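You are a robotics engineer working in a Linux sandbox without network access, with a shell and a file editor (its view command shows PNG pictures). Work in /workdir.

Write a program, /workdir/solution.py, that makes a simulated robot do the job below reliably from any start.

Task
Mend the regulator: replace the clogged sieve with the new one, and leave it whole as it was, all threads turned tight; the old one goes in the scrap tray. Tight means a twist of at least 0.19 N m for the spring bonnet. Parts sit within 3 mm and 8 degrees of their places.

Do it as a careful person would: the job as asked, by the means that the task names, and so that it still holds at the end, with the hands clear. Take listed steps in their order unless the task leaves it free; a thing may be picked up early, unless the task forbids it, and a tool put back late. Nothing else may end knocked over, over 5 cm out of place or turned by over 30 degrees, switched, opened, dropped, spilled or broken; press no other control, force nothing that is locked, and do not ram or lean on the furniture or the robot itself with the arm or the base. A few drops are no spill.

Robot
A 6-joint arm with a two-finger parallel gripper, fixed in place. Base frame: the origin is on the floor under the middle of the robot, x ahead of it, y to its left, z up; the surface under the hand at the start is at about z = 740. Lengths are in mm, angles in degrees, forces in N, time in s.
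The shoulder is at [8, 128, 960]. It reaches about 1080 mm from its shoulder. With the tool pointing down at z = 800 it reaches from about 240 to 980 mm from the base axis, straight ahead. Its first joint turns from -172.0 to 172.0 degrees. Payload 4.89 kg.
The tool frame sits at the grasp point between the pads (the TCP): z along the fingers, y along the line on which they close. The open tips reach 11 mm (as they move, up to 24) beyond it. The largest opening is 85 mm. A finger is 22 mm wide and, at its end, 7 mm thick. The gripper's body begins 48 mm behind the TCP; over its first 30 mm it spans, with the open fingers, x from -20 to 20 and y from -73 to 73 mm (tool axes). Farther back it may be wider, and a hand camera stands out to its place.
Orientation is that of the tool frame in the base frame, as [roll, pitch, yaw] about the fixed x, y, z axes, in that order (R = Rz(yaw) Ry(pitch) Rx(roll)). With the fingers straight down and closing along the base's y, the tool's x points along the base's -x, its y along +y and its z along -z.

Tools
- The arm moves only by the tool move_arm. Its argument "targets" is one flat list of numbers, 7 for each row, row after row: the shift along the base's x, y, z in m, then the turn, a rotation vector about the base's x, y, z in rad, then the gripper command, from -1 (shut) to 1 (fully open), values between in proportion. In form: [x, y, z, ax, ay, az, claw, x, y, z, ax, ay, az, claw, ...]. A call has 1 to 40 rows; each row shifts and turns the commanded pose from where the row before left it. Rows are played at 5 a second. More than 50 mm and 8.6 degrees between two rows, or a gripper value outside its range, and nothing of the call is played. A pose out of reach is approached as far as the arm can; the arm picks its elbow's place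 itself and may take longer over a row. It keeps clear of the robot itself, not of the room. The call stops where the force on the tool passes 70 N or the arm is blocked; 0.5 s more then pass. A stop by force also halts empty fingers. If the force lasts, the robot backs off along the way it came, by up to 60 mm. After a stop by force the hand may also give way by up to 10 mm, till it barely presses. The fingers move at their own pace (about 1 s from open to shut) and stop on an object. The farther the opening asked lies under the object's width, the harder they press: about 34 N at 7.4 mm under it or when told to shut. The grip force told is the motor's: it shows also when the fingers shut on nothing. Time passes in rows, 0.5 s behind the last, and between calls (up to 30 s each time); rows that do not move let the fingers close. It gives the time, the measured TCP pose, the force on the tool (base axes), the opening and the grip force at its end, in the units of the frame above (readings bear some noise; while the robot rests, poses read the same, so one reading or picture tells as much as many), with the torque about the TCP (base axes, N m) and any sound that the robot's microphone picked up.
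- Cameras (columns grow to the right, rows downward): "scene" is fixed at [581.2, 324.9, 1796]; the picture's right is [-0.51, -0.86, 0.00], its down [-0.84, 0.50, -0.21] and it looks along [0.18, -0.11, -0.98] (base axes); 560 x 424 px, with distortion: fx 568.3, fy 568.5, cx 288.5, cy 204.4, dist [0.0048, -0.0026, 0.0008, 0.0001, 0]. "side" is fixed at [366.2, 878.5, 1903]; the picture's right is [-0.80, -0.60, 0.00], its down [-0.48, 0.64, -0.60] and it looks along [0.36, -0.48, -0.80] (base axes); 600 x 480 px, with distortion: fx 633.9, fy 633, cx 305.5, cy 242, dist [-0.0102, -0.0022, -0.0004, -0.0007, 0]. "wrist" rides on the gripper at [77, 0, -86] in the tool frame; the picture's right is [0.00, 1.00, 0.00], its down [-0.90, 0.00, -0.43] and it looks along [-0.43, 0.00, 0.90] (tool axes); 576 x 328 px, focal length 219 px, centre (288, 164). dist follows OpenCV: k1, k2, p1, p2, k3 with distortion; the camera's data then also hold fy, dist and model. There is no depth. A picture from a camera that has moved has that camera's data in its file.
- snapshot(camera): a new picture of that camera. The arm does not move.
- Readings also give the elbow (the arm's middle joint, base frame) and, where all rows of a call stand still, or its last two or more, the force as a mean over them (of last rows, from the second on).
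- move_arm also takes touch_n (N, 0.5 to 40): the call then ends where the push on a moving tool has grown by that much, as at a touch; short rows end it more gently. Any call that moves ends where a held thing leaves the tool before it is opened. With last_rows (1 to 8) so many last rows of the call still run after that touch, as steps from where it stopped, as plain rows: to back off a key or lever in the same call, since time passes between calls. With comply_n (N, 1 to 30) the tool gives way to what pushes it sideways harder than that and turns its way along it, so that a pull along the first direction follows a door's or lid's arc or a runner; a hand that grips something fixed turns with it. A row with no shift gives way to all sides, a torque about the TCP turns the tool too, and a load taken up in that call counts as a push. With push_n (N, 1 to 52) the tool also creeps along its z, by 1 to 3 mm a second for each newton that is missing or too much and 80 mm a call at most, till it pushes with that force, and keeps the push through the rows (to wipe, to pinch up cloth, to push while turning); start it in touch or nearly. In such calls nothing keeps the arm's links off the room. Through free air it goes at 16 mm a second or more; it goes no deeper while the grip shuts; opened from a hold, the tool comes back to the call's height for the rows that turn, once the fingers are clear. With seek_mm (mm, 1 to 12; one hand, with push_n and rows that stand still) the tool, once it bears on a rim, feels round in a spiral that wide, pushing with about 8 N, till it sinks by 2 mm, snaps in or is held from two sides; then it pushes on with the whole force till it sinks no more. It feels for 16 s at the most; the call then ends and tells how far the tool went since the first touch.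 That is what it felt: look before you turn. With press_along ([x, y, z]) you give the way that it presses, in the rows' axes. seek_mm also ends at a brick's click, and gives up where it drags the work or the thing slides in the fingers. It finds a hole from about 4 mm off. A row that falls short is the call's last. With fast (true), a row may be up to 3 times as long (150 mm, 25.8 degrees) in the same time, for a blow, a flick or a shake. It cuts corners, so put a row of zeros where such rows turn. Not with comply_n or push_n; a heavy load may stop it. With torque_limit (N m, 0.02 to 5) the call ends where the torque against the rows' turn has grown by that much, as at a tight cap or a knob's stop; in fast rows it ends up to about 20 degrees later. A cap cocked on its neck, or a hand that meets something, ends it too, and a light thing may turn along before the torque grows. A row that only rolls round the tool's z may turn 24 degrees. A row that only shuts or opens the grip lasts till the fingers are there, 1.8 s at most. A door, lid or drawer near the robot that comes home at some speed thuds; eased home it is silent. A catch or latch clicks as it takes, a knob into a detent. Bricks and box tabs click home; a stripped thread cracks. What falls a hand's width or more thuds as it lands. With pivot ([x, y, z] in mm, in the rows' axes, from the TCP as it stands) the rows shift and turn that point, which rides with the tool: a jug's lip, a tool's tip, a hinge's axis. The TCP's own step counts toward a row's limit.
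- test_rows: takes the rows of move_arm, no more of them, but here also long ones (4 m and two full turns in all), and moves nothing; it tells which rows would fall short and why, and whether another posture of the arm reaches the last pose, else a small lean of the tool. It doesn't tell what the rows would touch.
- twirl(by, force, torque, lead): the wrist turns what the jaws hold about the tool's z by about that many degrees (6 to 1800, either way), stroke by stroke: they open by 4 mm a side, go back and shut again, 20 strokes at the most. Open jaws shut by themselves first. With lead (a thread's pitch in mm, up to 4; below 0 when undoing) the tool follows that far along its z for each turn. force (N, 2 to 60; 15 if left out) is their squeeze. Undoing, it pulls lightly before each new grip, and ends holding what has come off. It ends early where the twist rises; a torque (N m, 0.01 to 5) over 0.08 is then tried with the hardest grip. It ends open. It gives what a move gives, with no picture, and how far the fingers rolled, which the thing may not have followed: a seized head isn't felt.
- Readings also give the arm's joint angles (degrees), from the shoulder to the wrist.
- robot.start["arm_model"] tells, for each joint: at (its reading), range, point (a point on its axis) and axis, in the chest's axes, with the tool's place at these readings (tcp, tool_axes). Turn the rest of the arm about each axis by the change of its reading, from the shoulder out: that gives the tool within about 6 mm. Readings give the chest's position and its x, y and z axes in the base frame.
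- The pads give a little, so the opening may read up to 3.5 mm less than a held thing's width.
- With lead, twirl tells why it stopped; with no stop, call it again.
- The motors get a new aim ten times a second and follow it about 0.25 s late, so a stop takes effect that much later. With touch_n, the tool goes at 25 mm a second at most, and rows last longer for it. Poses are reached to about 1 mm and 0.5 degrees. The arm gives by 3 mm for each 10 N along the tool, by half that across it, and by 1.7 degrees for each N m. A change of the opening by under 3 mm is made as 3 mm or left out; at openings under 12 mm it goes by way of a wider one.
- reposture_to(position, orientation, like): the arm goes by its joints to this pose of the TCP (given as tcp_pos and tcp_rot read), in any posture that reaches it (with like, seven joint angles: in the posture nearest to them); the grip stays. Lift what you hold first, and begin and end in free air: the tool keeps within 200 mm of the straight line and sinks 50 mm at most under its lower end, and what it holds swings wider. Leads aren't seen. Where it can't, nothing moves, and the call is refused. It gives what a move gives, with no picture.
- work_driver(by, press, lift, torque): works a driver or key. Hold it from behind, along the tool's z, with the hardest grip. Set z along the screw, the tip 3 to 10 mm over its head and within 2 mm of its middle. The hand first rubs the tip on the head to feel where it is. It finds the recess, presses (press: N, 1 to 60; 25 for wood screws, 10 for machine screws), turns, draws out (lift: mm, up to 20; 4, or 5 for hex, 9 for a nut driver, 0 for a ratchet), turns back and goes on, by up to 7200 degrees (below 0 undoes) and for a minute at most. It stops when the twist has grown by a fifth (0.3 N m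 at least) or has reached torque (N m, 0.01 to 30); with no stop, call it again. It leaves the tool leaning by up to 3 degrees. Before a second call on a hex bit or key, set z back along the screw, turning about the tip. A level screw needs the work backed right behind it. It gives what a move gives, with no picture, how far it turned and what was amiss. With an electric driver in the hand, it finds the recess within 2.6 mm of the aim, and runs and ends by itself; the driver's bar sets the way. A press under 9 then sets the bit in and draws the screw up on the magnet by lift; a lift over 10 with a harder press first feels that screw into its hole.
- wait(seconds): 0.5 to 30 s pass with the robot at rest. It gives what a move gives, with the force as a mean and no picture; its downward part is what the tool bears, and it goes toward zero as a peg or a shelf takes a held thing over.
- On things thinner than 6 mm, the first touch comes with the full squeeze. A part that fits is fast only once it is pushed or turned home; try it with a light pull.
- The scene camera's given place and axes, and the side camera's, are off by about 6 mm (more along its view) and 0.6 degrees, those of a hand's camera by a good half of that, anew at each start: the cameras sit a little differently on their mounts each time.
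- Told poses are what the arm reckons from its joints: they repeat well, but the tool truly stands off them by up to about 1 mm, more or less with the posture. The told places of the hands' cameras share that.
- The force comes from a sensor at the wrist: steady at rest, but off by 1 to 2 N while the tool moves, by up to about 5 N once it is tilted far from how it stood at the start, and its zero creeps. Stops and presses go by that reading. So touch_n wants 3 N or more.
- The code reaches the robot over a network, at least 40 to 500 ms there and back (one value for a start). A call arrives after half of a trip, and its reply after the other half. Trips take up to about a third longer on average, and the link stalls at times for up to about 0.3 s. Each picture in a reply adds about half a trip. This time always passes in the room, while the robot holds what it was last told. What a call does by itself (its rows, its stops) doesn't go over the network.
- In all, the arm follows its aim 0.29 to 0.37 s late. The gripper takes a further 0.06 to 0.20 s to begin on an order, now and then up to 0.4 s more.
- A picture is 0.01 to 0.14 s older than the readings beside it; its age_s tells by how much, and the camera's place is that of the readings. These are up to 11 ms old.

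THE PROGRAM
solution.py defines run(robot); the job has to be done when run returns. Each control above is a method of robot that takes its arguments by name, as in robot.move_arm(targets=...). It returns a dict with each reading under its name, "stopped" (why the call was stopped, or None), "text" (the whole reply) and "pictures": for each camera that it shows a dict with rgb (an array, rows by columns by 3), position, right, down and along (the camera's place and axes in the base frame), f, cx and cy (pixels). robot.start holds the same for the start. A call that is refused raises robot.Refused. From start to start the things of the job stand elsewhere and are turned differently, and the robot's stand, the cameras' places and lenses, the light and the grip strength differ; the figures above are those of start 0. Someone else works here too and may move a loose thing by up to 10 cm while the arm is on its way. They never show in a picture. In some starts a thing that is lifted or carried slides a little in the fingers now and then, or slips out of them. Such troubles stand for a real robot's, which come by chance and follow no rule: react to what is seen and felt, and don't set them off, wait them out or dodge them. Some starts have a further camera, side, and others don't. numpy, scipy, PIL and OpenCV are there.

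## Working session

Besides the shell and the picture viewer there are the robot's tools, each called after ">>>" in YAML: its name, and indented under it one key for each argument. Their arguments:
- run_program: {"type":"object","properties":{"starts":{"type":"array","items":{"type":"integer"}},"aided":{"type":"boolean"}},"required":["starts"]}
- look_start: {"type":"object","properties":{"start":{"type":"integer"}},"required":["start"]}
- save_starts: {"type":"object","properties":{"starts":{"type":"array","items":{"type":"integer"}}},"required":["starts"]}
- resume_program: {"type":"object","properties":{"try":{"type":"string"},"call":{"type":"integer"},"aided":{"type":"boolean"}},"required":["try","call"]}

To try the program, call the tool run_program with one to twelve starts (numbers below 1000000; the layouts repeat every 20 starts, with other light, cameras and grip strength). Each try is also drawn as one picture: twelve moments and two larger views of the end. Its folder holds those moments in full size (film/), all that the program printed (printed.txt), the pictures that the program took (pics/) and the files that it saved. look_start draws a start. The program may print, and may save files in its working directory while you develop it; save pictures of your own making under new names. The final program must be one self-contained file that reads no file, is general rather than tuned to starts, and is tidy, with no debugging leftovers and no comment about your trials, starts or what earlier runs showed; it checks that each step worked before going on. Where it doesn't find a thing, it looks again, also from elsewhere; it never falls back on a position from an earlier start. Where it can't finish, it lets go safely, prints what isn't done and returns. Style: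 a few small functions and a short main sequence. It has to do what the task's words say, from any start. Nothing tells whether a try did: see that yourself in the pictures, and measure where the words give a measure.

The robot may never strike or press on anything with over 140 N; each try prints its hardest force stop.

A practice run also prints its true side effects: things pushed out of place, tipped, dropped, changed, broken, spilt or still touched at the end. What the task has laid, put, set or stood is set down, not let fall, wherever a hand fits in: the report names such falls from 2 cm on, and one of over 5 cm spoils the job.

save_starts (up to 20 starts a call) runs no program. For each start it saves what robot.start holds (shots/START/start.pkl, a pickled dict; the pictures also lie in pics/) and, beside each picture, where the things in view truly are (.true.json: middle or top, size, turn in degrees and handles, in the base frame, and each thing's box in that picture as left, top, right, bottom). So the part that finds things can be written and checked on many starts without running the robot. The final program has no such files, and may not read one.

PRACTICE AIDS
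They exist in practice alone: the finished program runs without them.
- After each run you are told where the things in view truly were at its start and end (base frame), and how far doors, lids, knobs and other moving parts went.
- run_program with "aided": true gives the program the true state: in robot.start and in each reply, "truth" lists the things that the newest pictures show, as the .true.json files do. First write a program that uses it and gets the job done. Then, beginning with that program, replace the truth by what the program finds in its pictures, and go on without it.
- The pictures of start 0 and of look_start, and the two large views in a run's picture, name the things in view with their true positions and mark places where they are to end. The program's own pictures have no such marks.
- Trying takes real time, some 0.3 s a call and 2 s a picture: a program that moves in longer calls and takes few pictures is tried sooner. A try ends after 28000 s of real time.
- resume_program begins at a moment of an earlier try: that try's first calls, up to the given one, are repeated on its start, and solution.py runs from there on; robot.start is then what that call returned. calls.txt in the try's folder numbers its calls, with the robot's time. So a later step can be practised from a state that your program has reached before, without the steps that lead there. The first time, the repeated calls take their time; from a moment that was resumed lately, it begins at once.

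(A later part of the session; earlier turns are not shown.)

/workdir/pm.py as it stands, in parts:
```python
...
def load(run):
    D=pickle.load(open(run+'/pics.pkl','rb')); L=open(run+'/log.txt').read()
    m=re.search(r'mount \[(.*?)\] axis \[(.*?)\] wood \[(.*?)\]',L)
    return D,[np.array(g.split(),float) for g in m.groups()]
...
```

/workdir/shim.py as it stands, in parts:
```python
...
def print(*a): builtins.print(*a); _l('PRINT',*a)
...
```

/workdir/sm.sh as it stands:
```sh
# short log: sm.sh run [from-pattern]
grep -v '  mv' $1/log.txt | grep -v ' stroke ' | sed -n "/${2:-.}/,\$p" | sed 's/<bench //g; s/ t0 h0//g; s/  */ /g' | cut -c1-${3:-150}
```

>>> run_program:
  starts: [128,129,130,131,132,133,134,135,136,137,138,139]
  aided: true

```text
start 128: the program ran to its end; ended at 560 s after 262 calls; force stops 0; side effects: none; picture: runs/033_start128/film.png
truly, at the start (base frame, mm): new sieve middle [573.0, 696.0, 762.0], turned 85.0 degrees; spring bonnet middle [780.0, 340.0, 865.0], turned -90.0 degrees; scrap top [750.0, 60.0, 744.0], turned -90.0 degrees
truly, at the end (base frame, mm): new sieve middle [780.0, 340.0, 814.0], turned -44.0 degrees; spring bonnet middle [780.0, 340.0, 865.0], turned -89.0 degrees; clogged sieve middle [750.0, 61.0, 766.0], turned -90.0 degrees; scrap top [750.0, 60.0, 744.0], turned -90.0 degrees; scrap tray middle [750.0, 60.0, 755.0], turned -90.0 degrees; regulator leaflet middle [1023.0, 337.0, 873.0], turned -77.0 degrees; yellow parts bin middle [1070.0, -140.0, 770.0], turned -90.0 degrees
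The regulator is mended.

start 129: the program ran to its end; ended at 482 s after 244 calls; force stops 0; side effects: none; picture: runs/033_start129/film.png
truly, at the start (base frame, mm): new sieve middle [605.0, 608.0, 762.0], turned -44.0 degrees; spring bonnet middle [680.0, 390.0, 865.0], turned -90.0 degrees; scrap top [650.0, 110.0, 744.0], turned -90.0 degrees
truly, at the end (base frame, mm): new sieve middle [680.0, 390.0, 814.0], turned -44.0 degrees; spring bonnet middle [680.0, 390.0, 865.0], turned -89.0 degrees; clogged sieve middle [652.0, 111.0, 766.0], turned -90.0 degrees; scrap top [650.0, 110.0, 744.0], turned -90.0 degrees; scrap tray middle [650.0, 110.0, 755.0], turned -90.0 degrees; regulator leaflet middle [911.0, 401.0, 873.0], turned -78.0 degrees; yellow parts bin middle [970.0, -90.0, 770.0], turned -90.0 degrees
The regulator is mended.

start 130: the program ran to its end; ended at 494 s after 251 calls; force stops 0; side effects: none; picture: runs/033_start130/film.png
truly, at the start (base frame, mm): new sieve middle [633.0, 781.0, 762.0], turned 168.0 degrees; spring bonnet middle [680.0, 490.0, 865.0], turned -90.0 degrees; scrap top [650.0, 210.0, 744.0], turned -90.0 degrees
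truly, at the end (base frame, mm): new sieve middle [680.0, 490.0, 814.0], turned 47.0 degrees; spring bonnet middle [680.0, 490.0, 865.0], turned -90.0 degrees; clogged sieve middle [651.0, 212.0, 766.0], turned -90.0 degrees; scrap top [650.0, 210.0, 744.0], turned -90.0 degrees; scrap tray middle [650.0, 210.0, 755.0], turned -90.0 degrees; regulator leaflet middle [962.0, 481.0, 873.0], turned -70.0 degrees; yellow parts bin middle [970.0, 10.0, 770.0], turned -90.0 degrees
The regulator is mended.

start 131: the program ran to its end; ended at 492 s after 249 calls; force stops 0; side effects: none; picture: runs/033_start131/film.png
truly, at the start (base frame, mm): new sieve middle [516.0, 395.0, 762.0], turned 5.0 degrees; spring bonnet middle [680.0, 390.0, 865.0], turned -90.0 degrees; scrap top [650.0, 110.0, 744.0], turned -90.0 degrees; scrap tray middle [650.0, 110.0, 755.0], turned -90.0 degrees
truly, at the end (base frame, mm): new sieve middle [680.0, 390.0, 814.0], turned 5.0 degrees; spring bonnet middle [680.0, 390.0, 865.0], turned -101.0 degrees; clogged sieve middle [650.0, 108.0, 766.0], turned -90.0 degrees; scrap top [650.0, 110.0, 744.0], turned -90.0 degrees; scrap tray middle [650.0, 110.0, 755.0], turned -90.0 degrees; yellow parts bin middle [970.0, -90.0, 770.0], turned -90.0 degrees
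The regulator is mended.

start 132: the program ran to its end; ended at 555 s after 259 calls; force stops 0; side effects: none; picture: runs/033_start132/film.png
truly, at the start (base frame, mm): new sieve middle [527.0, 650.0, 762.0], turned 115.0 degrees; spring bonnet middle [680.0, 590.0, 865.0], turned -90.0 degrees; scrap top [650.0, 310.0, 744.0], turned -90.0 degrees
truly, at the end (base frame, mm): new sieve middle [680.0, 591.0, 814.0], turned 115.0 degrees; spring bonnet middle [680.0, 590.0, 865.0], turned -86.0 degrees; clogged sieve middle [649.0, 310.0, 766.0], turned -90.0 degrees; scrap top [650.0, 310.0, 744.0], turned -90.0 degrees; scrap tray middle [650.0, 310.0, 755.0], turned -90.0 degrees; regulator leaflet middle [986.0, 552.0, 873.0], turned -70.0 degrees; yellow parts bin middle [970.0, 110.0, 770.0], turned -90.0 degrees
Trying again: stopped in row 6: the held thing left the tool; the commanded pose is now the measured one.
The regulator is mended.

start 133: the program ran to its end; ended at 606 s after 248 calls; force stops 0; side effects: none; picture: runs/033_start133/film.png
truly, at the start (base frame, mm): new sieve middle [660.0, 617.0, 762.0], turned 104.0 degrees; spring bonnet middle [730.0, 440.0, 865.0], turned -90.0 degrees; scrap top [700.0, 160.0, 744.0], turned -90.0 degrees
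truly, at the end (base frame, mm): new sieve middle [730.0, 440.0, 814.0], turned -19.0 degrees; spring bonnet middle [730.0, 440.0, 865.0], turned -87.0 degrees; clogged sieve middle [700.0, 161.0, 766.0], turned -90.0 degrees; scrap top [700.0, 160.0, 744.0], turned -90.0 degrees; scrap tray middle [700.0, 160.0, 755.0], turned -90.0 degrees; yellow parts bin middle [1020.0, -40.0, 770.0], turned -90.0 degrees; regulator leaflet middle [951.0, 537.0, 873.0], turned -101.0 degrees
The regulator is mended.

start 134: the program ran to its end; ended at 504 s after 245 calls; force stops 0; side effects: none; picture: runs/033_start134/film.png
truly, at the start (base frame, mm): new sieve middle [698.0, 546.0, 762.0], turned -50.0 degrees; spring bonnet middle [680.0, 390.0, 865.0], turned -90.0 degrees; scrap top [650.0, 110.0, 744.0], turned -90.0 degrees
truly, at the end (base frame, mm): new sieve middle [681.0, 390.0, 814.0], turned -47.0 degrees; spring bonnet middle [680.0, 390.0, 865.0], turned -90.0 degrees; clogged sieve middle [651.0, 111.0, 766.0], turned -90.0 degrees; scrap top [650.0, 110.0, 744.0], turned -90.0 degrees; scrap tray middle [650.0, 110.0, 755.0], turned -90.0 degrees; regulator leaflet middle [928.0, 373.0, 873.0], turned -92.0 degrees; yellow parts bin middle [970.0, -90.0, 770.0], turned -90.0 degrees
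The regulator is mended.

start 135: the program ran to its end; ended at 498 s after 248 calls; force stops 0; side effects: none; picture: runs/033_start135/film.png
truly, at the start (base frame, mm): new sieve middle [789.0, 584.0, 762.0], turned -143.0 degrees; spring bonnet middle [680.0, 440.0, 865.0], turned -90.0 degrees; scrap top [650.0, 160.0, 744.0], turned -90.0 degrees
truly, at the end (base frame, mm): new sieve middle [681.0, 440.0, 814.0], turned 136.0 degrees; spring bonnet middle [680.0, 440.0, 865.0], turned -89.0 degrees; clogged sieve middle [650.0, 161.0, 766.0], turned -90.0 degrees; scrap top [650.0, 160.0, 744.0], turned -90.0 degrees; scrap tray middle [650.0, 160.0, 755.0], turned -90.0 degrees; yellow parts bin middle [970.0, -40.0, 770.0], turned -90.0 degrees
The regulator is mended.

start 136: the program ran to its end; ended at 546 s after 245 calls; force stops 0; side effects: none; picture: runs/033_start136/film.png
truly, at the start (base frame, mm): new sieve middle [573.0, 682.0, 762.0], turned -119.0 degrees; spring bonnet middle [680.0, 440.0, 865.0], turned -90.0 degrees; scrap top [650.0, 160.0, 744.0], turned -90.0 degrees; scrap tray middle [650.0, 160.0, 755.0], turned -90.0 degrees
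truly, at the end (base frame, mm): new sieve middle [680.0, 440.0, 814.0], turned -108.0 degrees; spring bonnet middle [680.0, 440.0, 865.0], turned -89.0 degrees; clogged sieve middle [651.0, 159.0, 766.0], turned -90.0 degrees; scrap top [650.0, 160.0, 744.0], turned -90.0 degrees; scrap tray middle [650.0, 160.0, 755.0], turned -90.0 degrees; yellow parts bin middle [970.0, -40.0, 770.0], turned -90.0 degrees; regulator leaflet middle [1036.0, 415.0, 873.0], turned -94.0 degrees
The regulator is mended.

start 137: the program ran to its end; ended at 641 s after 280 calls; force stops 0; side effects: none; picture: runs/033_start137/film.png
truly, at the start (base frame, mm): new sieve middle [766.0, 533.0, 762.0], turned -83.0 degrees; spring bonnet middle [730.0, 340.0, 865.0], turned -90.0 degrees; scrap top [700.0, 60.0, 744.0], turned -90.0 degrees
truly, at the end (base frame, mm): new sieve middle [731.0, 340.0, 814.0], turned -178.0 degrees; spring bonnet middle [730.0, 340.0, 865.0], turned -88.0 degrees; clogged sieve middle [700.0, 60.0, 766.0], turned -90.0 degrees; scrap top [700.0, 60.0, 744.0], turned -90.0 degrees; scrap tray middle [700.0, 60.0, 755.0], turned -90.0 degrees; yellow parts bin middle [1020.0, -140.0, 770.0], turned -90.0 degrees
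Trying again: stopped in row 6: the held thing left the tool; the commanded pose is now the measured one.
The regulator is mended.

start 138: the program ran to its end; ended at 550 s after 257 calls; force stops 0; side effects: none; picture: runs/033_start138/film.png
truly, at the start (base frame, mm): new sieve middle [751.0, 296.0, 762.0], turned 139.0 degrees; spring bonnet middle [680.0, 190.0, 865.0], turned -90.0 degrees; scrap top [650.0, -90.0, 744.0], turned -90.0 degrees
truly, at the end (base frame, mm): new sieve middle [680.0, 190.0, 814.0], turned 135.0 degrees; spring bonnet middle [680.0, 190.0, 865.0], turned -91.0 degrees; clogged sieve middle [650.0, -90.0, 766.0], turned -90.0 degrees; scrap top [650.0, -90.0, 744.0], turned -90.0 degrees; scrap tray middle [650.0, -90.0, 755.0], turned -90.0 degrees; regulator leaflet middle [963.0, 163.0, 873.0], turned -70.0 degrees; yellow parts bin middle [970.0, -290.0, 770.0], turned -90.0 degrees
The regulator is mended.

start 139: the program ran to its end; ended at 461 s after 237 calls; force stops 0; side effects: none; picture: runs/033_start139/film.png
truly, at the start (base frame, mm): new sieve middle [442.0, 423.0, 762.0], turned -116.0 degrees; spring bonnet middle [680.0, 390.0, 865.0], turned -90.0 degrees; scrap top [650.0, 110.0, 744.0], turned -90.0 degrees
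truly, at the end (base frame, mm): new sieve middle [680.0, 390.0, 814.0], turned -112.0 degrees; spring bonnet middle [680.0, 390.0, 865.0], turned -89.0 degrees; clogged sieve middle [652.0, 112.0, 766.0], turned -90.0 degrees; scrap top [650.0, 110.0, 744.0], turned -90.0 degrees; scrap tray middle [650.0, 110.0, 755.0], turned -90.0 degrees; regulator leaflet middle [945.0, 394.0, 873.0], turned -76.0 degrees; yellow parts bin middle [970.0, -90.0, 770.0], turned -90.0 degrees
The regulator is mended.
```

```bash
cd /workdir; python3 - <<'E'
import glob,pickle,re,numpy as np
Z={'new sieve':814,'valve cartridge':830,'slip ring':849,'valve spring':868,'spring plate':888}
for f in sorted(glob.glob('runs/03[13]_*')):
    P=pickle.load(open(f+'/pics.pkl','rb')); L=open(f+'/log.txt').read()
    reg=next(t['centre'] for p in P for t in p['truth'] if t['name']=='spring bonnet')
    last={}
    for p in P:
        for t in p['truth']:
            if t['name'] in Z: last[t['name']]=t
    off=[round(float(np.linalg.norm(np.array(last[n]['centre'])-[reg[0],reg[1],z])),1) for n,z in Z.items()]
    tilt=max(min(t['tilt'],180-t['tilt']) for t in last.values())
    hi=re.findall(r'(?:lower|set_down) bonnet .* regulator -> None high (\S+)',L)[-1:]
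    print(f[5:],'off',off,'tilt',tilt,'twist',re.findall(r'snug -> (\S+)',L),'bonnet high',hi,'crack' in L,'Traceback' in L)
E
grep -n -i -E 'truth|open\(|pickle|debug|start [0-9]' final.py; cmp core.py final.py && echo same
```

```text
031_start116 off [0.0, 1.0, 1.0, 2.0, 2.0] tilt 0 twist ['0.34'] bonnet high ['6.1'] False False
031_start117 off [1.0, 1.0, 1.0, 1.0, 2.0] tilt 0 twist ['0.37'] bonnet high ['6.2'] False False
031_start118 off [0.0, 0.0, 0.0, 0.0, 0.0] tilt 0 twist ['0.36'] bonnet high ['6.2'] False False
031_start119 off [1.0, 1.0, 1.0, 1.0, 1.0] tilt 0 twist ['0.37'] bonnet high ['5.6'] False False
031_start120 off [0.0, 0.0, 0.0, 0.0, 0.0] tilt 0 twist ['0.59'] bonnet high ['6.2'] False False
031_start121 off [0.0, 0.0, 0.0, 0.0, 0.0] tilt 0 twist ['0.33'] bonnet high ['6.2'] False False
031_start122 off [1.0, 0.0, 0.0, 0.0, 0.0] tilt 0 twist ['0.37'] bonnet high ['6.3'] False False
031_start123 off [1.0, 1.0, 1.0, 1.0, 1.0] tilt 0 twist ['0.34'] bonnet high ['6.5'] False False
031_start124 off [1.4, 1.4, 1.4, 1.0, 2.0] tilt 0 twist ['0.33'] bonnet high ['6.3'] False False
031_start125 off [0.0, 1.0, 1.0, 1.0, 1.0] tilt 0 twist ['0.35'] bonnet high ['5.8'] False False
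031_start126 off [1.0, 0.0, 0.0, 0.0, 0.0] tilt 0 twist ['0.36'] bonnet high ['6.1'] False False
031_start127 off [0.0, 1.0, 1.0, 1.0, 1.0] tilt 0 twist ['0.34'] bonnet high ['6.5'] False False
033_start128 off [0.0, 0.0, 0.0, 0.0, 0.0] tilt 0 twist ['0.34'] bonnet high ['6.3'] False False
033_start129 off [0.0, 1.4, 1.4, 1.4, 1.4] tilt 0 twist ['0.35'] bonnet high ['6.6'] False False
033_start130 off [0.0, 0.0, 0.0, 0.0, 0.0] tilt 0 twist ['0.45'] bonnet high ['6.0'] False False
033_start131 off [0.0, 1.0, 1.0, 1.0, 1.0] tilt 0 twist ['0.34'] bonnet high ['8.2'] False False
033_start132 off [1.0, 1.0, 1.0, 1.0, 2.0] tilt 0 twist ['0.34'] bonnet high ['5.9'] False False
033_start133 off [0.0, 0.0, 0.0, 0.0, 1.0] tilt 0 twist ['0.37'] bonnet high ['6.3'] False False
033_start134 off [1.0, 1.4, 1.4, 1.4, 1.4] tilt 0 twist ['0.34'] bonnet high ['6.4'] False False
033_start135 off [1.0, 2.0, 1.0, 2.0, 2.0] tilt 0 twist ['0.35'] bonnet high ['6.0'] False False
033_start136 off [0.0, 1.0, 1.0, 1.0, 1.0] tilt 0 twist ['0.35'] bonnet high ['6.6'] False False
033_start137 off [1.0, 1.0, 1.0, 1.0, 1.4] tilt 0 twist ['0.33'] bonnet high ['5.8'] False False
033_start138 off [0.0, 1.0, 1.0, 1.0, 1.0] tilt 0 twist ['0.35'] bonnet high ['6.7'] False False
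033_start139 off [0.0, 1.0, 1.0, 1.0, 1.0] tilt 0 twist ['0.34'] bonnet high ['5.7'] False False
same
```

```bash
cd /workdir; for s in 132 137; do ./sm.sh runs/033_start$s 'left the tool' | head -7; echo; done
```

```text
 225.3 #115 set_down valve [445.6 604. 790. ] 0 0.00 bench TROUBLE stopped in row 6: the held thing left the tool; the commanded pose is now the measu
PRINT Trying again: stopped in row 6: the held thing left the tool; the commanded pose is now the measured one.
 236.7 #122 seated valve -> <regulator [680.2 589.6 800. ]> L 0.89 pic 24 ERR [0.2 0.6 0. ] tilt 0
 241.5 #125 free_spot -> [446. 604. 740.] 
 251.6 #129 astray valve <regulator [680.2 589.6 800. ]> -> [0. 0.] share 0.99 pic 26
 270.6 #134 set_down valve [446.7 604. 791.1] 0 0.00 bench -> None high 0.0 off [-0.4 0. ]
 271.8 #136 astray valve [446. 604. 740.]> -> [0.1 0.8] share 0.99 pic 27

 241.7 #115 set_down valve [582.2 224. 791.8] 0 0.00 bench TROUBLE stopped in row 6: the held thing left the tool; the commanded pose is now the measu
PRINT Trying again: stopped in row 6: the held thing left the tool; the commanded pose is now the measured one.
 253.2 #122 seated valve -> <regulator [728.9 340.1 799.4]> L 0.90 pic 24 ERR [-1.1 0.1 -0.6] tilt 0
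 258.5 #125 free_spot -> [586. 224. 740.] 
 269.5 #129 astray valve <regulator [728.9 340.1 799.4]> -> [0. 0.1] share 0.98 pic 26
 288.5 #134 set_down valve [586.7 224. 791.6] 0 0.00 bench -> None high -0.5 off [ 0.3 -0.2]
 289.9 #136 astray valve [586. 224. 740.]> -> [0.4 0.3] share 0.98 pic 27
```

```bash
cd /workdir && cmp core.py final.py && cp final.py solution.py && wc -l solution.py && python3 -c "import ast;ast.parse(open('solution.py').read())" && cat solution.py
```

```text
753 solution.py
"""Mends the regulator: the clogged sieve goes to the scrap tray, the new one goes in.

Everything is found with the hand camera, by drawing a part's known shape over the picture.
Lengths are in mm and angles in degrees, in the base frame.
"""
from contextlib import suppress
from dataclasses import dataclass

import cv2
import numpy as np
from scipy.optimize import least_squares
from scipy.spatial.transform import Rotation

TABLE = 740.0
TRAY_FLOOR = TABLE + 4
RIM = TABLE + 85                # top of the regulator's open body
CRUISE = TABLE + 220            # the empty hand clears the whole regulator
HIGH = TABLE + 360              # ... and everything else on the bench
REACH = 900                     # with the fingers straight down, at CRUISE
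LEAN, FAR_LEAN = 30, 50         # of the hand, for a part that lies or is beyond REACH
LANE = 80                       # a leaning hand sets down with its wrist this far round from the place's bearing
PITCH, TURNS = 2.0, 3           # of the bonnet's thread
TIGHT, TIGHT_AIM = 0.27, 0.33   # N m, well over the 0.19 asked
TRIES = 7                       # grips to get a part to its place
UP = np.array([0.0, 0.0, 1.0])

ZOOM = 2                        # pictures are enlarged by this much
CELL = 4                        # of the plan of the bench
GRID = np.mgrid[250:1150:CELL, -500:1100:CELL].transpose(1, 2, 0).astype(float)
STATIONS = [(r * np.cos(a), r * np.sin(a)) for a in np.radians([25, 50, 0, -25]) for r in (760, 520)]
SPECK = cv2.getStructuringElement(cv2.MORPH_ELLIPSE, (17, 17))     # of scale on the clogged sieve

# Bounds on the logarithms of green, red / green and blue / green, relative to the bench's wood.
WOOD = [((-0.75, -0.09, -0.2), (0.4, 0.11, 0.11))]
RED = [((-9, 0.52, -0.15), (9, 9, 0.6)), ((-9, 0.15, 0.2), (9, 9, 0.6))]
BROWN = [((-2.6, 0.09, -0.7), (0, 0.9, 0.2))]
COLOURS = {
    "wood": WOOD, "red": RED, "brown": BROWN, "ground": WOOD + RED, "tan": WOOD + BROWN,
    "green": [((-9, -9, -9), (9, -0.35, 0.25))],
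    "brass": [((-9, -0.2, -9), (9, 0.5, -0.35)), ((0.15, -0.33, -9), (9, -0.03, 0.14))],
    "pale": [((-1.5, -0.33, 0.14), (9, 0.04, 0.6))],
    "dark": [((-9, -0.3, -0.35), (-0.7, 0.5, 0.55))],
}


class Trouble(Exception):
    """A step did not go as it should."""


# ---------------------------------------------------------------- parts and poses

@dataclass(frozen=True)
class Part:
    name: str
    shape: tuple                # coaxial cylinders: radius, from and to (above the foot), colour if plain
    mark: tuple                 # what gives it away from afar: colour, height above the foot
    width: float                # where the fingers take it
    grip: float                 # TCP above the foot
    seat: float                 # the foot's height in the regulator
    carry: float                # TCP height at which it clears the other parts
    lying: tuple = None         # when toppled: tilt, the mark's height over the bench, where to take it
    reversible: bool = False


def sieve(name, colour, rim, grip):
    shape = ((17.3, 1, 45, colour), (17.3, 45, 45, rim), (13.5, 1, 1, "shade"), (13.5, 45, 45, "shade"))
    return Part(name, shape, (colour, 30), 35, grip, TABLE + 52, TABLE + 190, (90, 17.5, 23), True)


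BONNET = Part("bonnet", ((27, 2, 43, "dark"), (17, 43, 93, "dark"), (15.2, 93, 101, "green")),
              ("green", 99), 35, 73, TABLE + 73, TABLE + 250, (104, 15.5, 68))
# The cartridge is handled with the slip ring, the spring and the spring plate riding on it.
VALVE = Part("valve", ((13, 6, 37, "dark"), (20.5, 37, 45, "dark"), (20.25, 45, 53, "pale"),
                       (13, 53, 53, None), (9, 53, 90, None), (12, 90, 97, "brass")),
             ("pale", 53), 41, 51, TABLE + 60, TABLE + 190)
OLD_SIEVE = sieve("clogged sieve", "brown", "tan", 57)
NEW_SIEVE = sieve("new sieve", "pale", "pale", 51)
KNOB = ((15.4, 95), (15.4, 101.5), (13.5, 104))     # its outline: radius, height on the bonnet


@dataclass
class Pose:
    foot: np.ndarray
    place: str = "bench"        # or "tray" or "regulator"
    tilt: float = 0.0
    heading: float = 0.0

    @property
    def axis(self):
        return towards(self.heading, self.tilt)

    def shifted(self, x=0.0, y=0.0, z=0.0):
        return Pose(self.foot + [x, y, z], self.place, self.tilt, self.heading)


def lying(part, spot, heading, place="bench"):
    """The pose of a toppled part that has its mark over that spot."""
    tilt, height, _ = part.lying
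    mark = np.r_[spot[:2], floor(place) + height]
    return Pose(mark - part.mark[1] * towards(heading, tilt), place, tilt, heading)


def floor(place):
    return TRAY_FLOOR if place == "tray" else TABLE


def mark_point(part, pose):
    return pose.foot + part.mark[1] * pose.axis


def grip_point(part, pose):
    return pose.foot + (part.lying[2] if pose.tilt else part.grip) * pose.axis


def towards(heading, tilt=90):
    """The unit vector with that heading and that tilt from the upright."""
    heading, tilt = np.radians([heading, tilt])
    return np.array([np.sin(tilt) * np.cos(heading), np.sin(tilt) * np.sin(heading), np.cos(tilt)])


def bearing(point):
    return np.degrees(np.arctan2(point[1], point[0]))


def apart(a, b=(0, 0)):
    return np.hypot(a[0] - b[0], a[1] - b[1])


def nearest(angle, to, period=360):
    """The angle's equal that is nearest to another."""
    return to + (angle - to + period / 2) % period - period / 2


# ---------------------------------------------------------------- pictures

class View:
    """A picture of the hand camera, sorted into colours."""

    def __init__(self, picture, wood, mount):
        self.picture = picture
        self.remount(mount)
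        rgb = cv2.GaussianBlur(picture["rgb"].astype(np.float32), (0, 0), 0.6)
        self.rgb = cv2.resize(rgb, None, fx=ZOOM, fy=ZOOM) / np.float32(wood)
        red, green, blue = cv2.split(np.log((self.rgb + 0.04) / 1.04))
        tone = cv2.merge([green, red - green, blue - green])
        self.masks = {name: np.any([cv2.inRange(tone, *bounds) for bounds in boxes], axis=0)
                      for name, boxes in COLOURS.items()}
        self.masks["shade"] = red < np.maximum(-0.7, cv2.dilate(red, np.ones((41, 41))) - 0.5)
        self.masks["brown"] = cv2.morphologyEx(np.uint8(self.masks["brown"]), cv2.MORPH_CLOSE, SPECK) > 0

    def remount(self, mount):
        """Corrects the camera's told place by a shift and a turn in its own axes."""
        axes = np.array([self.picture[key] for key in ("right", "down", "along")])
        self.origin = self.picture["position"] + mount[:3] @ axes
        self.axes = Rotation.from_rotvec(mount[3:], degrees=True).as_matrix() @ axes
        return self

    def project(self, points):
        local = (points - self.origin) @ self.axes.T
        pixels = local[..., :2] / np.maximum(local[..., 2:], 10) * self.picture["f"]
        return (pixels + [self.picture["cx"], self.picture["cy"]] + 0.5) * ZOOM - 0.5

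    def outline(self, pose, rings):
        """The convex outline of rings (radius, height) round a pose's axis."""
        across = towards(pose.heading + 90)
        angles = np.linspace(0, 2 * np.pi, 32, endpoint=False)[:, None]
        circle = np.cos(angles) * across + np.sin(angles) * np.cross(pose.axis, across)
        pixels = self.project(np.vstack([pose.foot + r * circle + h * pose.axis for r, h in rings]))
        return cv2.convexHull(pixels.astype(np.float32))[:, 0]

    def plan(self, colour, height, blur):
        """The share of that colour round each cell of GRID, taken to lie at that height."""
        pixels = self.project(np.insert(GRID, 2, height, axis=-1)).astype(np.float32)
        cells = cv2.remap(self.masks[colour].astype(np.float32), pixels, None, cv2.INTER_LINEAR)
        return cv2.GaussianBlur(cells, (0, 0), blur / CELL)

    def draw(self, part, pose):
        """A window of the picture, and the pixels in it that each of the part's colours would fill."""
        sunk = pose.place == "regulator" and part is not BONNET
        hidden = RIM - max(pose.foot[2], part.seat) if sunk else 0
        eye = (self.origin - pose.foot) @ pose.axis
        pieces = [(r, max(low, hidden), high, colour) for r, low, high, colour in part.shape if high >= hidden]
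        pieces.sort(key=lambda piece: (-abs(np.clip(eye, *piece[1:3]) - eye), -piece[0]))   # farthest first
        outlines = [self.outline(pose, ((r, low), (r, high))) for r, low, high, _ in pieces]
        size = np.array(self.rgb.shape[1::-1])
        first = np.clip(np.vstack(outlines).min(0).astype(int) - 10, 0, size - 1)
        last = np.clip(np.vstack(outlines).max(0).astype(int) + 11, first + 1, size)
        drawn, names = np.full((last - first)[::-1], 255, np.uint8), [None, *self.masks]
        for outline, (*_, colour) in zip(outlines, pieces):
            cv2.fillConvexPoly(drawn, ((outline - first) * 16).astype(np.int32), names.index(colour), shift=4)
        window = np.s_[first[1]:last[1], first[0]:last[0]]
        return window, {colour: drawn == names.index(colour) for *_, colour in pieces}

    def agreement(self, part, pose):
        """For each of the part's colours: the pixels that show it, and the pixels that should."""
        window, areas = self.draw(part, pose)
        return {colour: (np.count_nonzero(area & self.masks[colour][window]), np.count_nonzero(area))
                for colour, area in areas.items() if colour}

    def score(self, part, pose):
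        """The pixels that bear the drawn part out, less those that don't."""
        return sum(2 * shown - due for shown, due in self.agreement(part, pose).values())

    def likeness(self, part, pose):
        """The share of the drawn part that the picture bears out; 0 if a main colour is missing."""
        shown, due = np.transpose(list(self.agreement(part, pose).values()))
        whole = due.sum() > 300 and np.all((shown > 0.35 * due) | (due < 0.15 * due.sum()))
        return shown.sum() / due.sum() if whole else 0

    def surround(self, part, pose, colour):
        """The share of that colour in a band round the drawn part."""
        window, areas = self.draw(part, pose)
        away = cv2.distanceTransform(np.uint8(~np.any(list(areas.values()), axis=0)), cv2.DIST_L2, 3)
        band = self.masks[colour][window][(away > 3) & (away < 10)]
        return band.sum() / max(band.size, 1)


def on_plan(plan, points):
    """The plan's values under these points."""
    cells = np.clip(((points[..., :2] - GRID[0, 0]) / CELL).astype(int), 0, np.subtract(plan.shape, 1))
    return plan[cells[..., 0], cells[..., 1]]


def climb(rate, start, steps):
    """The values near start that rate best, by ever smaller steps."""
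    best, top = np.array(start, float), rate(start)
    for scale in 0.5 ** np.arange(6):
        for _ in range(10):
            tries = [best + sign * scale * step for step in np.diag(steps) for sign in (-1, 1)]
            rates = [rate(values) for values in tries]
            if max(rates) <= top:
                break
            best, top = tries[np.argmax(rates)], max(rates)
    return best


def refine(views, part, pose, steps):
    """Shifts a pose, in as many axes as there are steps, to where the views put the part."""
    def rate(shift):
        return sum(view.score(part, pose.shifted(*shift)) for view in views)
    return pose.shifted(*climb(rate, np.zeros(len(steps)), steps))


def toppled(view, part, spot):
    """The lying pose that best explains a mark which, on a standing part, would be over that spot."""
    def rate(values):
        return view.score(part, lying(part, values, values[2]))
    ray = np.r_[spot, TABLE + part.mark[1]] - view.origin
    x, y, _ = view.origin + ray * (TABLE + part.lying[1] - view.origin[2]) / ray[2]
    best = climb(rate, max(([x, y, heading] for heading in range(0, 360, 20)), key=rate), (4, 4, 10))
    return lying(part, best, best[2])


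def marks(view, part, level):
    """The likeliest spots of the part's mark, for a foot at that level."""
    colour, height = part.mark
    spots = view.plan(colour, level + height, 12) * view.plan("ground", level + height, 35) ** 3
    cells = np.argwhere((spots == cv2.dilate(spots, np.ones((9, 9)))) & (spots > 0.01))
    return [GRID[tuple(cell)] for cell in sorted(cells, key=lambda cell: -spots[tuple(cell)])[:8]]


def sightings(view, part):
    """Where the view shows the part standing or lying by itself, best first."""
    found = []
    for spot in marks(view, part, TABLE):
        poses = [refine([view], part, Pose(np.r_[spot, TABLE]), (8, 8))]
        if part.lying:
            poses.append(toppled(view, part, spot))
        pose = max(poses, key=lambda pose: view.likeness(part, pose) * view.surround(part, pose, "ground"))
        likeness, ground = view.likeness(part, pose), view.surround(part, pose, "ground")
        if likeness > 0.65 and ground > 0.45:
            if view.surround(part, pose, "red") > ground / 2:
                pose = Pose(pose.foot + (TRAY_FLOOR - TABLE) * UP, "tray", pose.tilt, pose.heading)
            found.append((likeness * ground, pose))
    return [pose for _, pose in sorted(found, key=lambda sighting: -sighting[0])]


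def tray_middle(view):
    """The middle of a broad red patch, if the view has one."""
    red = view.plan("red", TRAY_FLOOR + 15, 30)
    return GRID[red > red.max() - 0.1].mean(0) if red.max() > 0.65 else None


def knob_pixel(view, pose):
    """The middle of the green patch nearest to the bonnet's knob."""
    _, _, stats, middles = cv2.connectedComponentsWithStats(np.uint8(view.rgb @ [-0.75, 1, -0.25] > 0.12))
    patches = middles[1:][stats[1:, cv2.CC_STAT_AREA] > 500]
    if not len(patches):
        raise Trouble("the knob is not to be seen")
    return min(patches, key=lambda pixel: apart(pixel, view.outline(pose, KNOB).mean(0)))


def calibrate(views, pose):
    """The camera's mounting error and the regulator's axis that make all views of the knob agree."""
    seen = [knob_pixel(view, pose) for view in views]

    def misfit(values):
        knob = Pose(np.r_[values[6:], BONNET.seat])
        drawn = [cv2.moments(view.remount(values[:6]).outline(knob, KNOB)) for view in views]
        pixels = np.array([(m["m10"] / m["m00"], m["m01"] / m["m00"]) for m in drawn]) - seen
        return np.r_[pixels.ravel() / 0.6, values[:3] / 3, values[3:6] / 0.35]

    def slopes(values):
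        return np.array([misfit(values + step) - misfit(values - step) for step in np.eye(8) / 20]).T * 10

    fit = least_squares(misfit, np.r_[np.zeros(6), pose.foot[:2]], slopes, loss="soft_l1", f_scale=2)
    if np.median(np.abs(fit.fun)) > 2:
        raise Trouble("the views of the knob disagree")
    return fit.x[:6], fit.x[6:]


# ---------------------------------------------------------------- the hand

def attitude(yaw, lean):
    """Fingers down; at yaw 0 the camera is on the robot's side, and a positive lean lowers it."""
    return Rotation.from_euler("ZY", [yaw, 180 - lean], degrees=True)
< truncated lines 319-434 >
    def find_regulator(self):
        for view in self.survey():
            for spot in marks(view, BONNET, BONNET.seat):
                pose = refine([view], BONNET, Pose(np.r_[spot, BONNET.seat]), (8, 8))
                if view.likeness(BONNET, pose) > 0.75:
                    again = self.look_over(pose.foot, HIGH)
                    pose = refine([again], BONNET, pose, (6, 6))
                    if again.likeness(BONNET, pose) > 0.75:
                        with suppress(Trouble):
                            return self.measure_regulator(pose)
        raise Trouble("the regulator is not to be seen")

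    def measure_regulator(self, pose):
        """Looks at the knob from several sides, which gives the axis in spite of the camera's mounting error."""
        out, views = bearing(pose.foot), []
        for turn, ahead, inward, above in ((0, 0, 30, 225), (-90, 0, 30, 225), (-90, 55, 70, 140), (-90, 0, 0, 132),
                                           (0, 0, 0, 132), (90, 0, 0, 132), (90, 55, 70, 140), (90, 70, 30, 225)):
            position = pose.foot + ahead * towards(out + turn) - inward * towards(out) + above * UP
            views.append(self.look(position, out + turn))
        self.mount, self.axis = calibrate(views, pose)
        self.last = {part: self.seat(part) for part in (BONNET, VALVE, OLD_SIEVE)}

    def seat(self, part):
        return Pose(np.r_[self.axis, part.seat], "regulator")

    def find_tray(self):
        for view in self.survey(self.axis if self.tray is None else self.tray):
            spot = tray_middle(view)
            self.tray = None if spot is None else tray_middle(self.look_over(spot, HIGH))
            if self.tray is not None:
                return np.r_[self.tray, TRAY_FLOOR]
        raise Trouble("the scrap tray is not to be seen")

    def free_spot(self, leaning=False):
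        """A bare place near the regulator, with a free lane through it for a leaning hand."""
        covered = 1 - self.look(reachable(self.axis - [170, 0], HIGH)).plan("wood", TABLE, 35)
        cost = 30 * covered + np.linalg.norm(GRID - self.axis + [100, 0], axis=-1) / 100
        radius = np.linalg.norm(GRID, axis=-1)
        if leaning:
            lane = GRID @ [towards(LANE)[:2], towards(LANE + 90)[:2]] / radius[..., None]
            cost += sum(10 * on_plan(covered, GRID + length * lane) for length in (-80, 80, 160, 240))
        cost[(radius < 480) | (radius > 780)] = np.inf
        spot = GRID[np.unravel_index(cost.argmin(), cost.shape)]
        if on_plan(covered, spot) > 0.15:
            raise Trouble("there is no free place on the bench")
        return np.r_[spot, TABLE]

    def seated(self, part):
        """The part's pose in the regulator, if it is there."""
        views = [self.look(np.r_[self.axis, part.seat + part.shape[-1][2] + 48], yaw) for yaw in (70, 0)]
        pose = refine(views, part, self.seat(part), (1, 1, 4))
        if apart(pose.foot, self.axis) > 4 or min(view.likeness(part, pose) for view in views) < 0.6:
            return None
        return self.seat(part) if part is OLD_SIEVE else pose     # too like the bowl in colour to be measured

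    def sighted(self, view, part):
        """Sightings that can't be the regulator, one of the other parts or a fixed thing."""
        taken = [self.axis] + [pose.foot for other, pose in self.last.items() if other is not part]
        return [pose for pose in sightings(view, part) if all(apart(pose.foot, spot) > 20 for spot in taken)
                and (not pose.tilt or on_plan(self.bare, grip_point(part, pose)) > 0.7)]

    def confirm(self, part, guess, height):
        """The part's pose as seen from right above a guess, if it is about there."""
        spot = mark_point(part, guess)
        poses = self.sighted(self.look_over(spot, height), part)
        return next((pose for pose in poses if apart(mark_point(part, pose), spot) < 45), None)

    def search(self, part, near):
        """Goes over the bench twice, and looks closer at whatever might be the part."""
        for _ in range(2):
            for view in self.survey(near):
                for pose in self.sighted(view, part)[:3]:
                    pose = self.confirm(part, pose, HIGH)
                    pose = pose and self.confirm(part, pose, CRUISE)
                    if pose:
                        return pose
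        raise Trouble(f"the {part.name} is not to be seen")

    def find(self, part):
        """Looks where the part was last, then in the regulator, then all over the bench."""
        last, pose = self.last.get(part), None
        if last and last.place != "regulator":
            pose = self.confirm(part, last, CRUISE)
        if last and not pose:
            pose = self.seated(part)
        self.last[part] = pose or self.search(part, last.foot if last else self.axis)
        return self.last[part]

    def astray(self, part, pose):
        """How far the part between the open fingers is off its pose: along them, and towards one of them."""
        view = self.look()
        seen = refine([view], part, pose, (2, 2))
        shown, due = view.agreement(part, seen)[part.mark[0]]
        if shown <= 0.3 * due:
            return np.full(2, np.inf)
        return np.abs([(seen.foot - pose.foot) @ towards(self.hand.yaw + turn) for turn in (0, 90)])

    def in_the_way(self, part, pose):
        """A taller part that is parked so close that the hand would meet it."""
        for other in (BONNET, VALVE):
            if other is part or pose.place != "bench":
                break
            parked = self.last[other]
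            if parked.place == "bench" and apart(grip_point(other, parked), grip_point(part, pose)) < 75:
                return other
        return None


# ---------------------------------------------------------------- handling parts

def grip_attitude(view, part, pose, tried):
    """The yaw and lean at which the hand has most room round a part; a yaw that was tried comes last."""
    if pose.place == "regulator":
        return (90 if part is BONNET else 0), 0
    middle = mark_point(part, pose)
    out, beyond = bearing(middle), apart(middle) - REACH
    lean = np.clip(beyond / 3.6, LEAN, FAR_LEAN) if beyond > 0 else 0
    best = out if lean or pose.tilt else 0
    if pose.tilt:
        yaws = nearest(pose.heading + np.arange(0, 360, 90 if part.reversible else 180), out)
        yaws = sorted(yaws, key=lambda yaw: abs(yaw - out))[:1 if lean else -1]
    else:
        yaws = best + np.arange(-5, 6) * (15 if not lean else 5 if lean == LEAN else 2)
    covered = 1 - view.plan("wood", TABLE, 8)
    fingers, camera = [(0, y, 0) for y in (-65, -45, 45, 65)], [(77, 0, -86)] if lean else []

    def cost(yaw):
        crowd = on_plan(covered, middle + attitude(yaw, lean).apply(fingers + camera)).sum()
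        return crowd + abs(yaw - best) / 300 + 2 * sum(abs(yaw - other) < 20 for other in tried)
    return min(yaws, key=cost), lean


def reach_for(bench, part, pose, yaw=0, lean=0):
    """Brings the open fingers round a part, and makes sure, where it shows well, that it is still there."""
    along, tcp = attitude(yaw, lean).apply(UP), grip_point(part, pose)
    tcp[2] -= 0 if pose.tilt else lean / 5                              # leaning pads cover less of a standing part
    tcp += along / along[2] * max(0, floor(pose.place) + 29 - tcp[2])   # the tips stay clear of the bench
    bench.hand.travel(np.r_[tcp[:2], CRUISE], yaw, lean, part.width + (30 if pose.tilt else 20))
    bench.hand.go(tcp, step=5, touch_n=10 if lean else 8)
    if not (pose.tilt or lean or part is OLD_SIEVE) and bench.astray(part, pose).max() > 3.5:
        raise Trouble(f"the {part.name} is no longer where it was")


def set_down(hand, part, tcp, yaw, lean, place):
    """Carries the held part over to where the TCP belongs and lowers it till it stands."""
    touch = 9 if lean else 4        # a tilted hand feels less well
    hand.go(np.r_[hand.position[:2], part.carry], step=15)
    hand.go(np.r_[tcp[:2], part.carry], yaw, max(lean, 0), step=25)
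    if lean < 0:
        hand.go(lean=lean)
    if hand.move(tcp + 45 * UP, step=5, touch_n=touch + 2):
        hand.move(tcp - 5 * UP, step=2, touch_n=touch)
    if place == "regulator" and hand.holds(part) and hand.position[2] > tcp[2] + 14:
        hand.move(rest=1, push_n=6, seek_mm=3)
    if not hand.holds(part):
        raise Trouble(f"the {part.name} slipped out")
    if hand.position[2] > tcp[2] + 14:
        raise Trouble(f"the {part.name} does not go down")


def let_go(bench, part, pose):
    """Opens the fingers; a part that clings to one of them is gripped and let go anew."""
    bench.hand.release(part)
    for _ in range(2):
        if bench.astray(part, pose)[1] < 5:
            return
        bench.hand.shut(part)
        bench.hand.release(part)


def carry(bench, part, pose, yaw, lean, goal, new_yaw):
    """Takes a part and sets it down at the goal, or else back where it was."""
    hand, new_lean = bench.hand, lean + goal.tilt - pose.tilt
    turn = attitude(new_yaw, new_lean) * attitude(yaw, lean).inv()
    source, target = (grip_point(part, at) if goal.tilt else at.foot for at in (pose, goal))
    try:
        reach_for(bench, part, pose, yaw, lean)
        hand.shut(part)
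        origin, closing = hand.position, towards(yaw + 90)
        held = source - origin
        held -= (held @ closing) * closing      # the fingers have centred it
        if part is BONNET and pose.place == "regulator":
            unscrew(hand)
        try:
            set_down(hand, part, target - turn.apply(held), new_yaw, new_lean, goal.place)
        except Trouble:
            if hand.holds(part):
                set_down(hand, part, origin, yaw, lean, pose.place)
            raise
        bench.last[part] = goal
        let_go(bench, part, goal)
    finally:
        hand.withdraw(part)


def stand_up(bench, part, pose, yaw, lean):
    """Lays a toppled part along a free lane, takes it anew with a leaning hand and stands it there."""
    spot = bench.free_spot(leaning=True)
    lane = bearing(spot) + LANE
    laid = lying(part, spot, lane + 180)
    new_yaw = nearest(yaw + laid.heading - pose.heading, bearing(spot), 180 if part.reversible else 360)
    carry(bench, part, pose, yaw, lean, laid, new_yaw)
    carry(bench, part, laid, lane, LEAN, Pose(spot), lane)


def advance(bench, part, pose, place, tried):
    """Moves a part to its place, or to the bench if it can't go there straight from where it is."""
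    yaw, lean = grip_attitude(bench.view, part, pose, tried)
    tried.append(yaw)
    if place == "tray":
        spot = bench.find_tray()
        goal = lying(part, spot, pose.heading, place) if pose.tilt else Pose(spot, place)
        carry(bench, part, pose, yaw, lean, goal, yaw)
    elif pose.tilt:
        stand_up(bench, part, pose, yaw, lean)
    elif lean:
        spot = bench.free_spot(leaning=True)
        carry(bench, part, pose, yaw, lean, Pose(spot), bearing(spot) + LANE - 180)
    else:
        goal = bench.seat(part) if place == "regulator" else Pose(bench.free_spot())
        carry(bench, part, pose, yaw, lean, goal, yaw)
    tried.clear()


def bring(bench, part, place):
    """Moves a part to the bench, the tray or the regulator, until it is seen there."""
    tried = []
    for _ in range(TRIES):
        pose = bench.find(part)
        proud = place == "regulator" and pose.foot[2] - part.seat > (14 if part is BONNET else 3)
        if pose.place == place and not proud:
            return
        other = bench.in_the_way(part, pose)
        try:
            if other:
                advance(bench, other, bench.find(other), "bench", [])
            else:
                advance(bench, part, pose, place, tried)
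        except Trouble as trouble:
            print(f"Trying again: {trouble}.")
    raise Trouble(f"the {part.name} would not go to the {place}")


# ---------------------------------------------------------------- the bonnet's thread

def stroke(hand, sense, **guards):
    """Takes a new grip on the bonnet and gives it half a turn along its thread; sense 1 undoes it."""
    hand.release(BONNET)
    hand.move(lean=0)
    hand.move(yaw=-90 * sense)
    hand.shut(BONNET)
    return hand.move(hand.position + sense * PITCH / 2 * UP, 90 * sense, **guards)


def unscrew(hand):
    """Undoes the held bonnet turn by turn, until it follows a light pull."""
    for _ in range(TURNS + 4):
        start = hand.position
        if hand.move(start + 8 * UP, step=1, touch_n=6):
            return
        hand.move(start, step=2)
        stroke(hand, 1)
        stroke(hand, 1)
    raise Trouble("the bonnet does not come loose")


def snug(hand):
    """Turns on in small steps, and gives the highest steady twist."""
    twists = []
    while len(twists) < 10 and max(twists, default=0) < TIGHT_AIM:
        hand.move(yaw=hand.yaw - 3.5, rest=3)
        twists.append(hand.reading["wrist_torque"][2])
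    return max(twists)


def screw_on(bench):
    """Puts the bonnet on, turns it until it is tight and sees that it is home."""
    bring(bench, BONNET, "regulator")
    reach_for(bench, BONNET, bench.last[BONNET])
    for count in range(1, 2 * TURNS + 8):
        stopped = not stroke(bench.hand, -1, torque_limit=0.3)
        if (stopped or count >= 2 * TURNS) and snug(bench.hand) > TIGHT:
            bench.hand.withdraw(BONNET)
            if abs(bench.find(BONNET).foot[2] - BONNET.seat) > 3:
                raise Trouble("the bonnet has jammed before its seat")
            return
    raise Trouble("the bonnet does not get tight")


# ---------------------------------------------------------------- the job

def attempt(bench, name, step):
    """Gives a step two tries, and leaves the hand open and clear where it fails."""
    for _ in range(2):
        try:
            step()
            return True
        except (Trouble, bench.robot.Refused) as trouble:
            print(f"Could not {name}: {trouble}.")
            bench.hand.take_stock()
            bench.hand.withdraw(BONNET)
    return False


def run(robot):
    bench = Bench(robot)
    steps = [
        ("find the regulator", bench.find_regulator),
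        ("find the new sieve", lambda: bench.find(NEW_SIEVE)),
        ("take off the bonnet", lambda: bring(bench, BONNET, "bench")),
        ("lift out the valve", lambda: bring(bench, VALVE, "bench")),
        ("scrap the clogged sieve", lambda: bring(bench, OLD_SIEVE, "tray")),
        ("put in the new sieve", lambda: bring(bench, NEW_SIEVE, "regulator")),
        ("put back the valve", lambda: bring(bench, VALVE, "regulator")),
        ("screw the bonnet on tight", lambda: screw_on(bench)),
        ("see that the clogged sieve is still in the tray", lambda: bring(bench, OLD_SIEVE, "tray")),
    ]
    while steps and attempt(bench, *steps[0]):
        steps.pop(0)
    print(f"Not done: {', '.join(name for name, _ in steps)}." if steps else "The regulator is mended.")
```

```bash
cd /workdir && sed -n 315,436p solution.py
```

```text
    """Fingers down; at yaw 0 the camera is on the robot's side, and a positive lean lowers it."""
    return Rotation.from_euler("ZY", [yaw, 180 - lean], degrees=True)


def reachable(point, height):
    """The point at that height, drawn in to where the fingers can point down."""
    limit = REACH - 0.35 * max(height - CRUISE, 0)
    return np.r_[np.multiply(point[:2], min(1, limit / apart(point))), height]


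class Hand:
    """Keeps track of the tool's pose and turns goals into rows."""

    def __init__(self, robot):
        self.robot, self.reading, self.opening = robot, robot.start, 85.0
        self.take_stock()

    def take_stock(self):
        """Takes the pose from the last reading."""
        self.position = np.array(self.reading["tcp_pos"], float)
        self.attitude = Rotation.from_euler("xyz", self.reading["tcp_rot"], degrees=True)
        _, across, along = self.attitude.as_matrix().T
        joints = self.reading["joint angles"]
        self.yaw = nearest(bearing(across) - 90, joints[0] - joints[-1])
        self.lean = np.degrees(np.arctan2(along @ towards(self.yaw), -along[2]))

    def rows(self, goal, step):
        """The shifts and turns of a straight way to the goal: position, yaw and lean."""
        start = np.r_[self.position, self.yaw, self.lean]
        shift, turn = np.linalg.norm((goal - start)[:3]), np.linalg.norm((goal - start)[3:])
        rolling = start[4] == goal[4] == 0 and shift < 2
        count = np.ceil(max(shift / step, turn / (20 if rolling else 7.5)))
        rows = []
        for point in np.linspace(start, goal, int(count) + 1):
            turned = attitude(*point[3:])
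            rows.append([*(point[:3] - self.position) / 1000, *(turned * self.attitude.inv()).as_rotvec()])
            self.position, self.attitude, (self.yaw, self.lean) = point[:3], turned, point[3:]
        return rows

    def move(self, position=None, yaw=None, lean=None, opening=None, step=30, rest=0, **guards):
        """Goes in a straight line, and tells whether it got there without a stop."""
        goal = np.r_[self.position if position is None else position,
                     self.yaw if yaw is None else yaw, self.lean if lean is None else lean]
        self.opening = opening or self.opening
        rows = [[*row, self.opening / 42.5 - 1] for row in self.rows(goal, step) + [[0] * 6] * rest]
        for first in range(0, len(rows), 40):
            self.reading = self.robot.move_arm(targets=np.ravel(rows[first:first + 40]).tolist(), **guards)
            if self.reading["stopped"]:
                break
        self.position = np.array(self.reading["tcp_pos"], float)
        if self.reading["stopped"] or np.linalg.norm(self.position - goal[:3]) > 4:
            self.take_stock()
            return False
        return True

    def go(self, *goal, **options):
        """A move that has to get there."""
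        if not self.move(*goal, **options):
            raise Trouble(self.reading["stopped"] or "the arm fell short")

    def travel(self, position, yaw, lean, opening):
        """Goes there with empty fingers; rises first and sinks last."""
        self.take_stock()
        top = max(self.position[2], position[2])
        if top > self.position[2] + 10:
            self.go(reachable(self.position, top) if top > CRUISE else np.r_[self.position[:2], top])
        if top > position[2] + 10:
            self.go(reachable(position, top), yaw, lean, opening)
        self.go(position, yaw, lean, opening)

    def shut(self, part):
        self.move(opening=part.width - 9, rest=2)
        if not self.holds(part):
            raise Trouble(f"the fingers missed the {part.name}")

    def holds(self, part):
        return self.reading["grip_force"] > 5 and -5 < self.reading["gripper_width"] - part.width < 12

    def release(self, part):
        self.move(opening=part.width + 20, rest=1)

    def withdraw(self, part):
        """Lets go, if need be, and rises clear of the parts."""
        if self.opening < part.width:
            self.release(part)
        self.move(np.r_[self.position[:2], max(CRUISE, self.position[2])], step=15)


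# ---------------------------------------------------------------- finding things

class Bench:
    """Looks for things, and remembers where they were."""

    def __init__(self, robot):
        self.robot, self.hand = robot, Hand(robot)
        self.wood, self.mount, self.view = None, np.zeros(6), None
        self.axis, self.tray, self.last = None, None, {}
        self.bare = np.zeros(GRID.shape[:2])    # where bench or tray has been seen, so that a part could fall there

    def look(self, position=None, yaw=0):
        if position is not None:
            self.hand.travel(position, yaw, 0, 85)
        picture = self.robot.snapshot(camera="wrist")["pictures"]["wrist"]
        if self.wood is None:
            self.wood = np.median(picture["rgb"][:130, 100:-100], axis=(0, 1))
        self.view = View(picture, self.wood, self.mount)
        if self.hand.position[2] > CRUISE + 50:
            self.bare = np.maximum(self.bare, self.view.plan("ground", TABLE, 8))
        return self.view

    def look_over(self, point, height):
        out = bearing(point)
        return self.look(reachable(point[:2] + 50 * towards(out)[:2], height), out)

    def survey(self, near=None):
        """Views of the whole bench, the nearest first."""
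        stations = STATIONS if near is None else [near] + sorted(STATIONS, key=lambda station: apart(station, near))
        return (self.look(reachable(station, HIGH)) for station in stations)

    def find_regulator(self):
        for view in self.survey():
            for spot in marks(view, BONNET, BONNET.seat):
```

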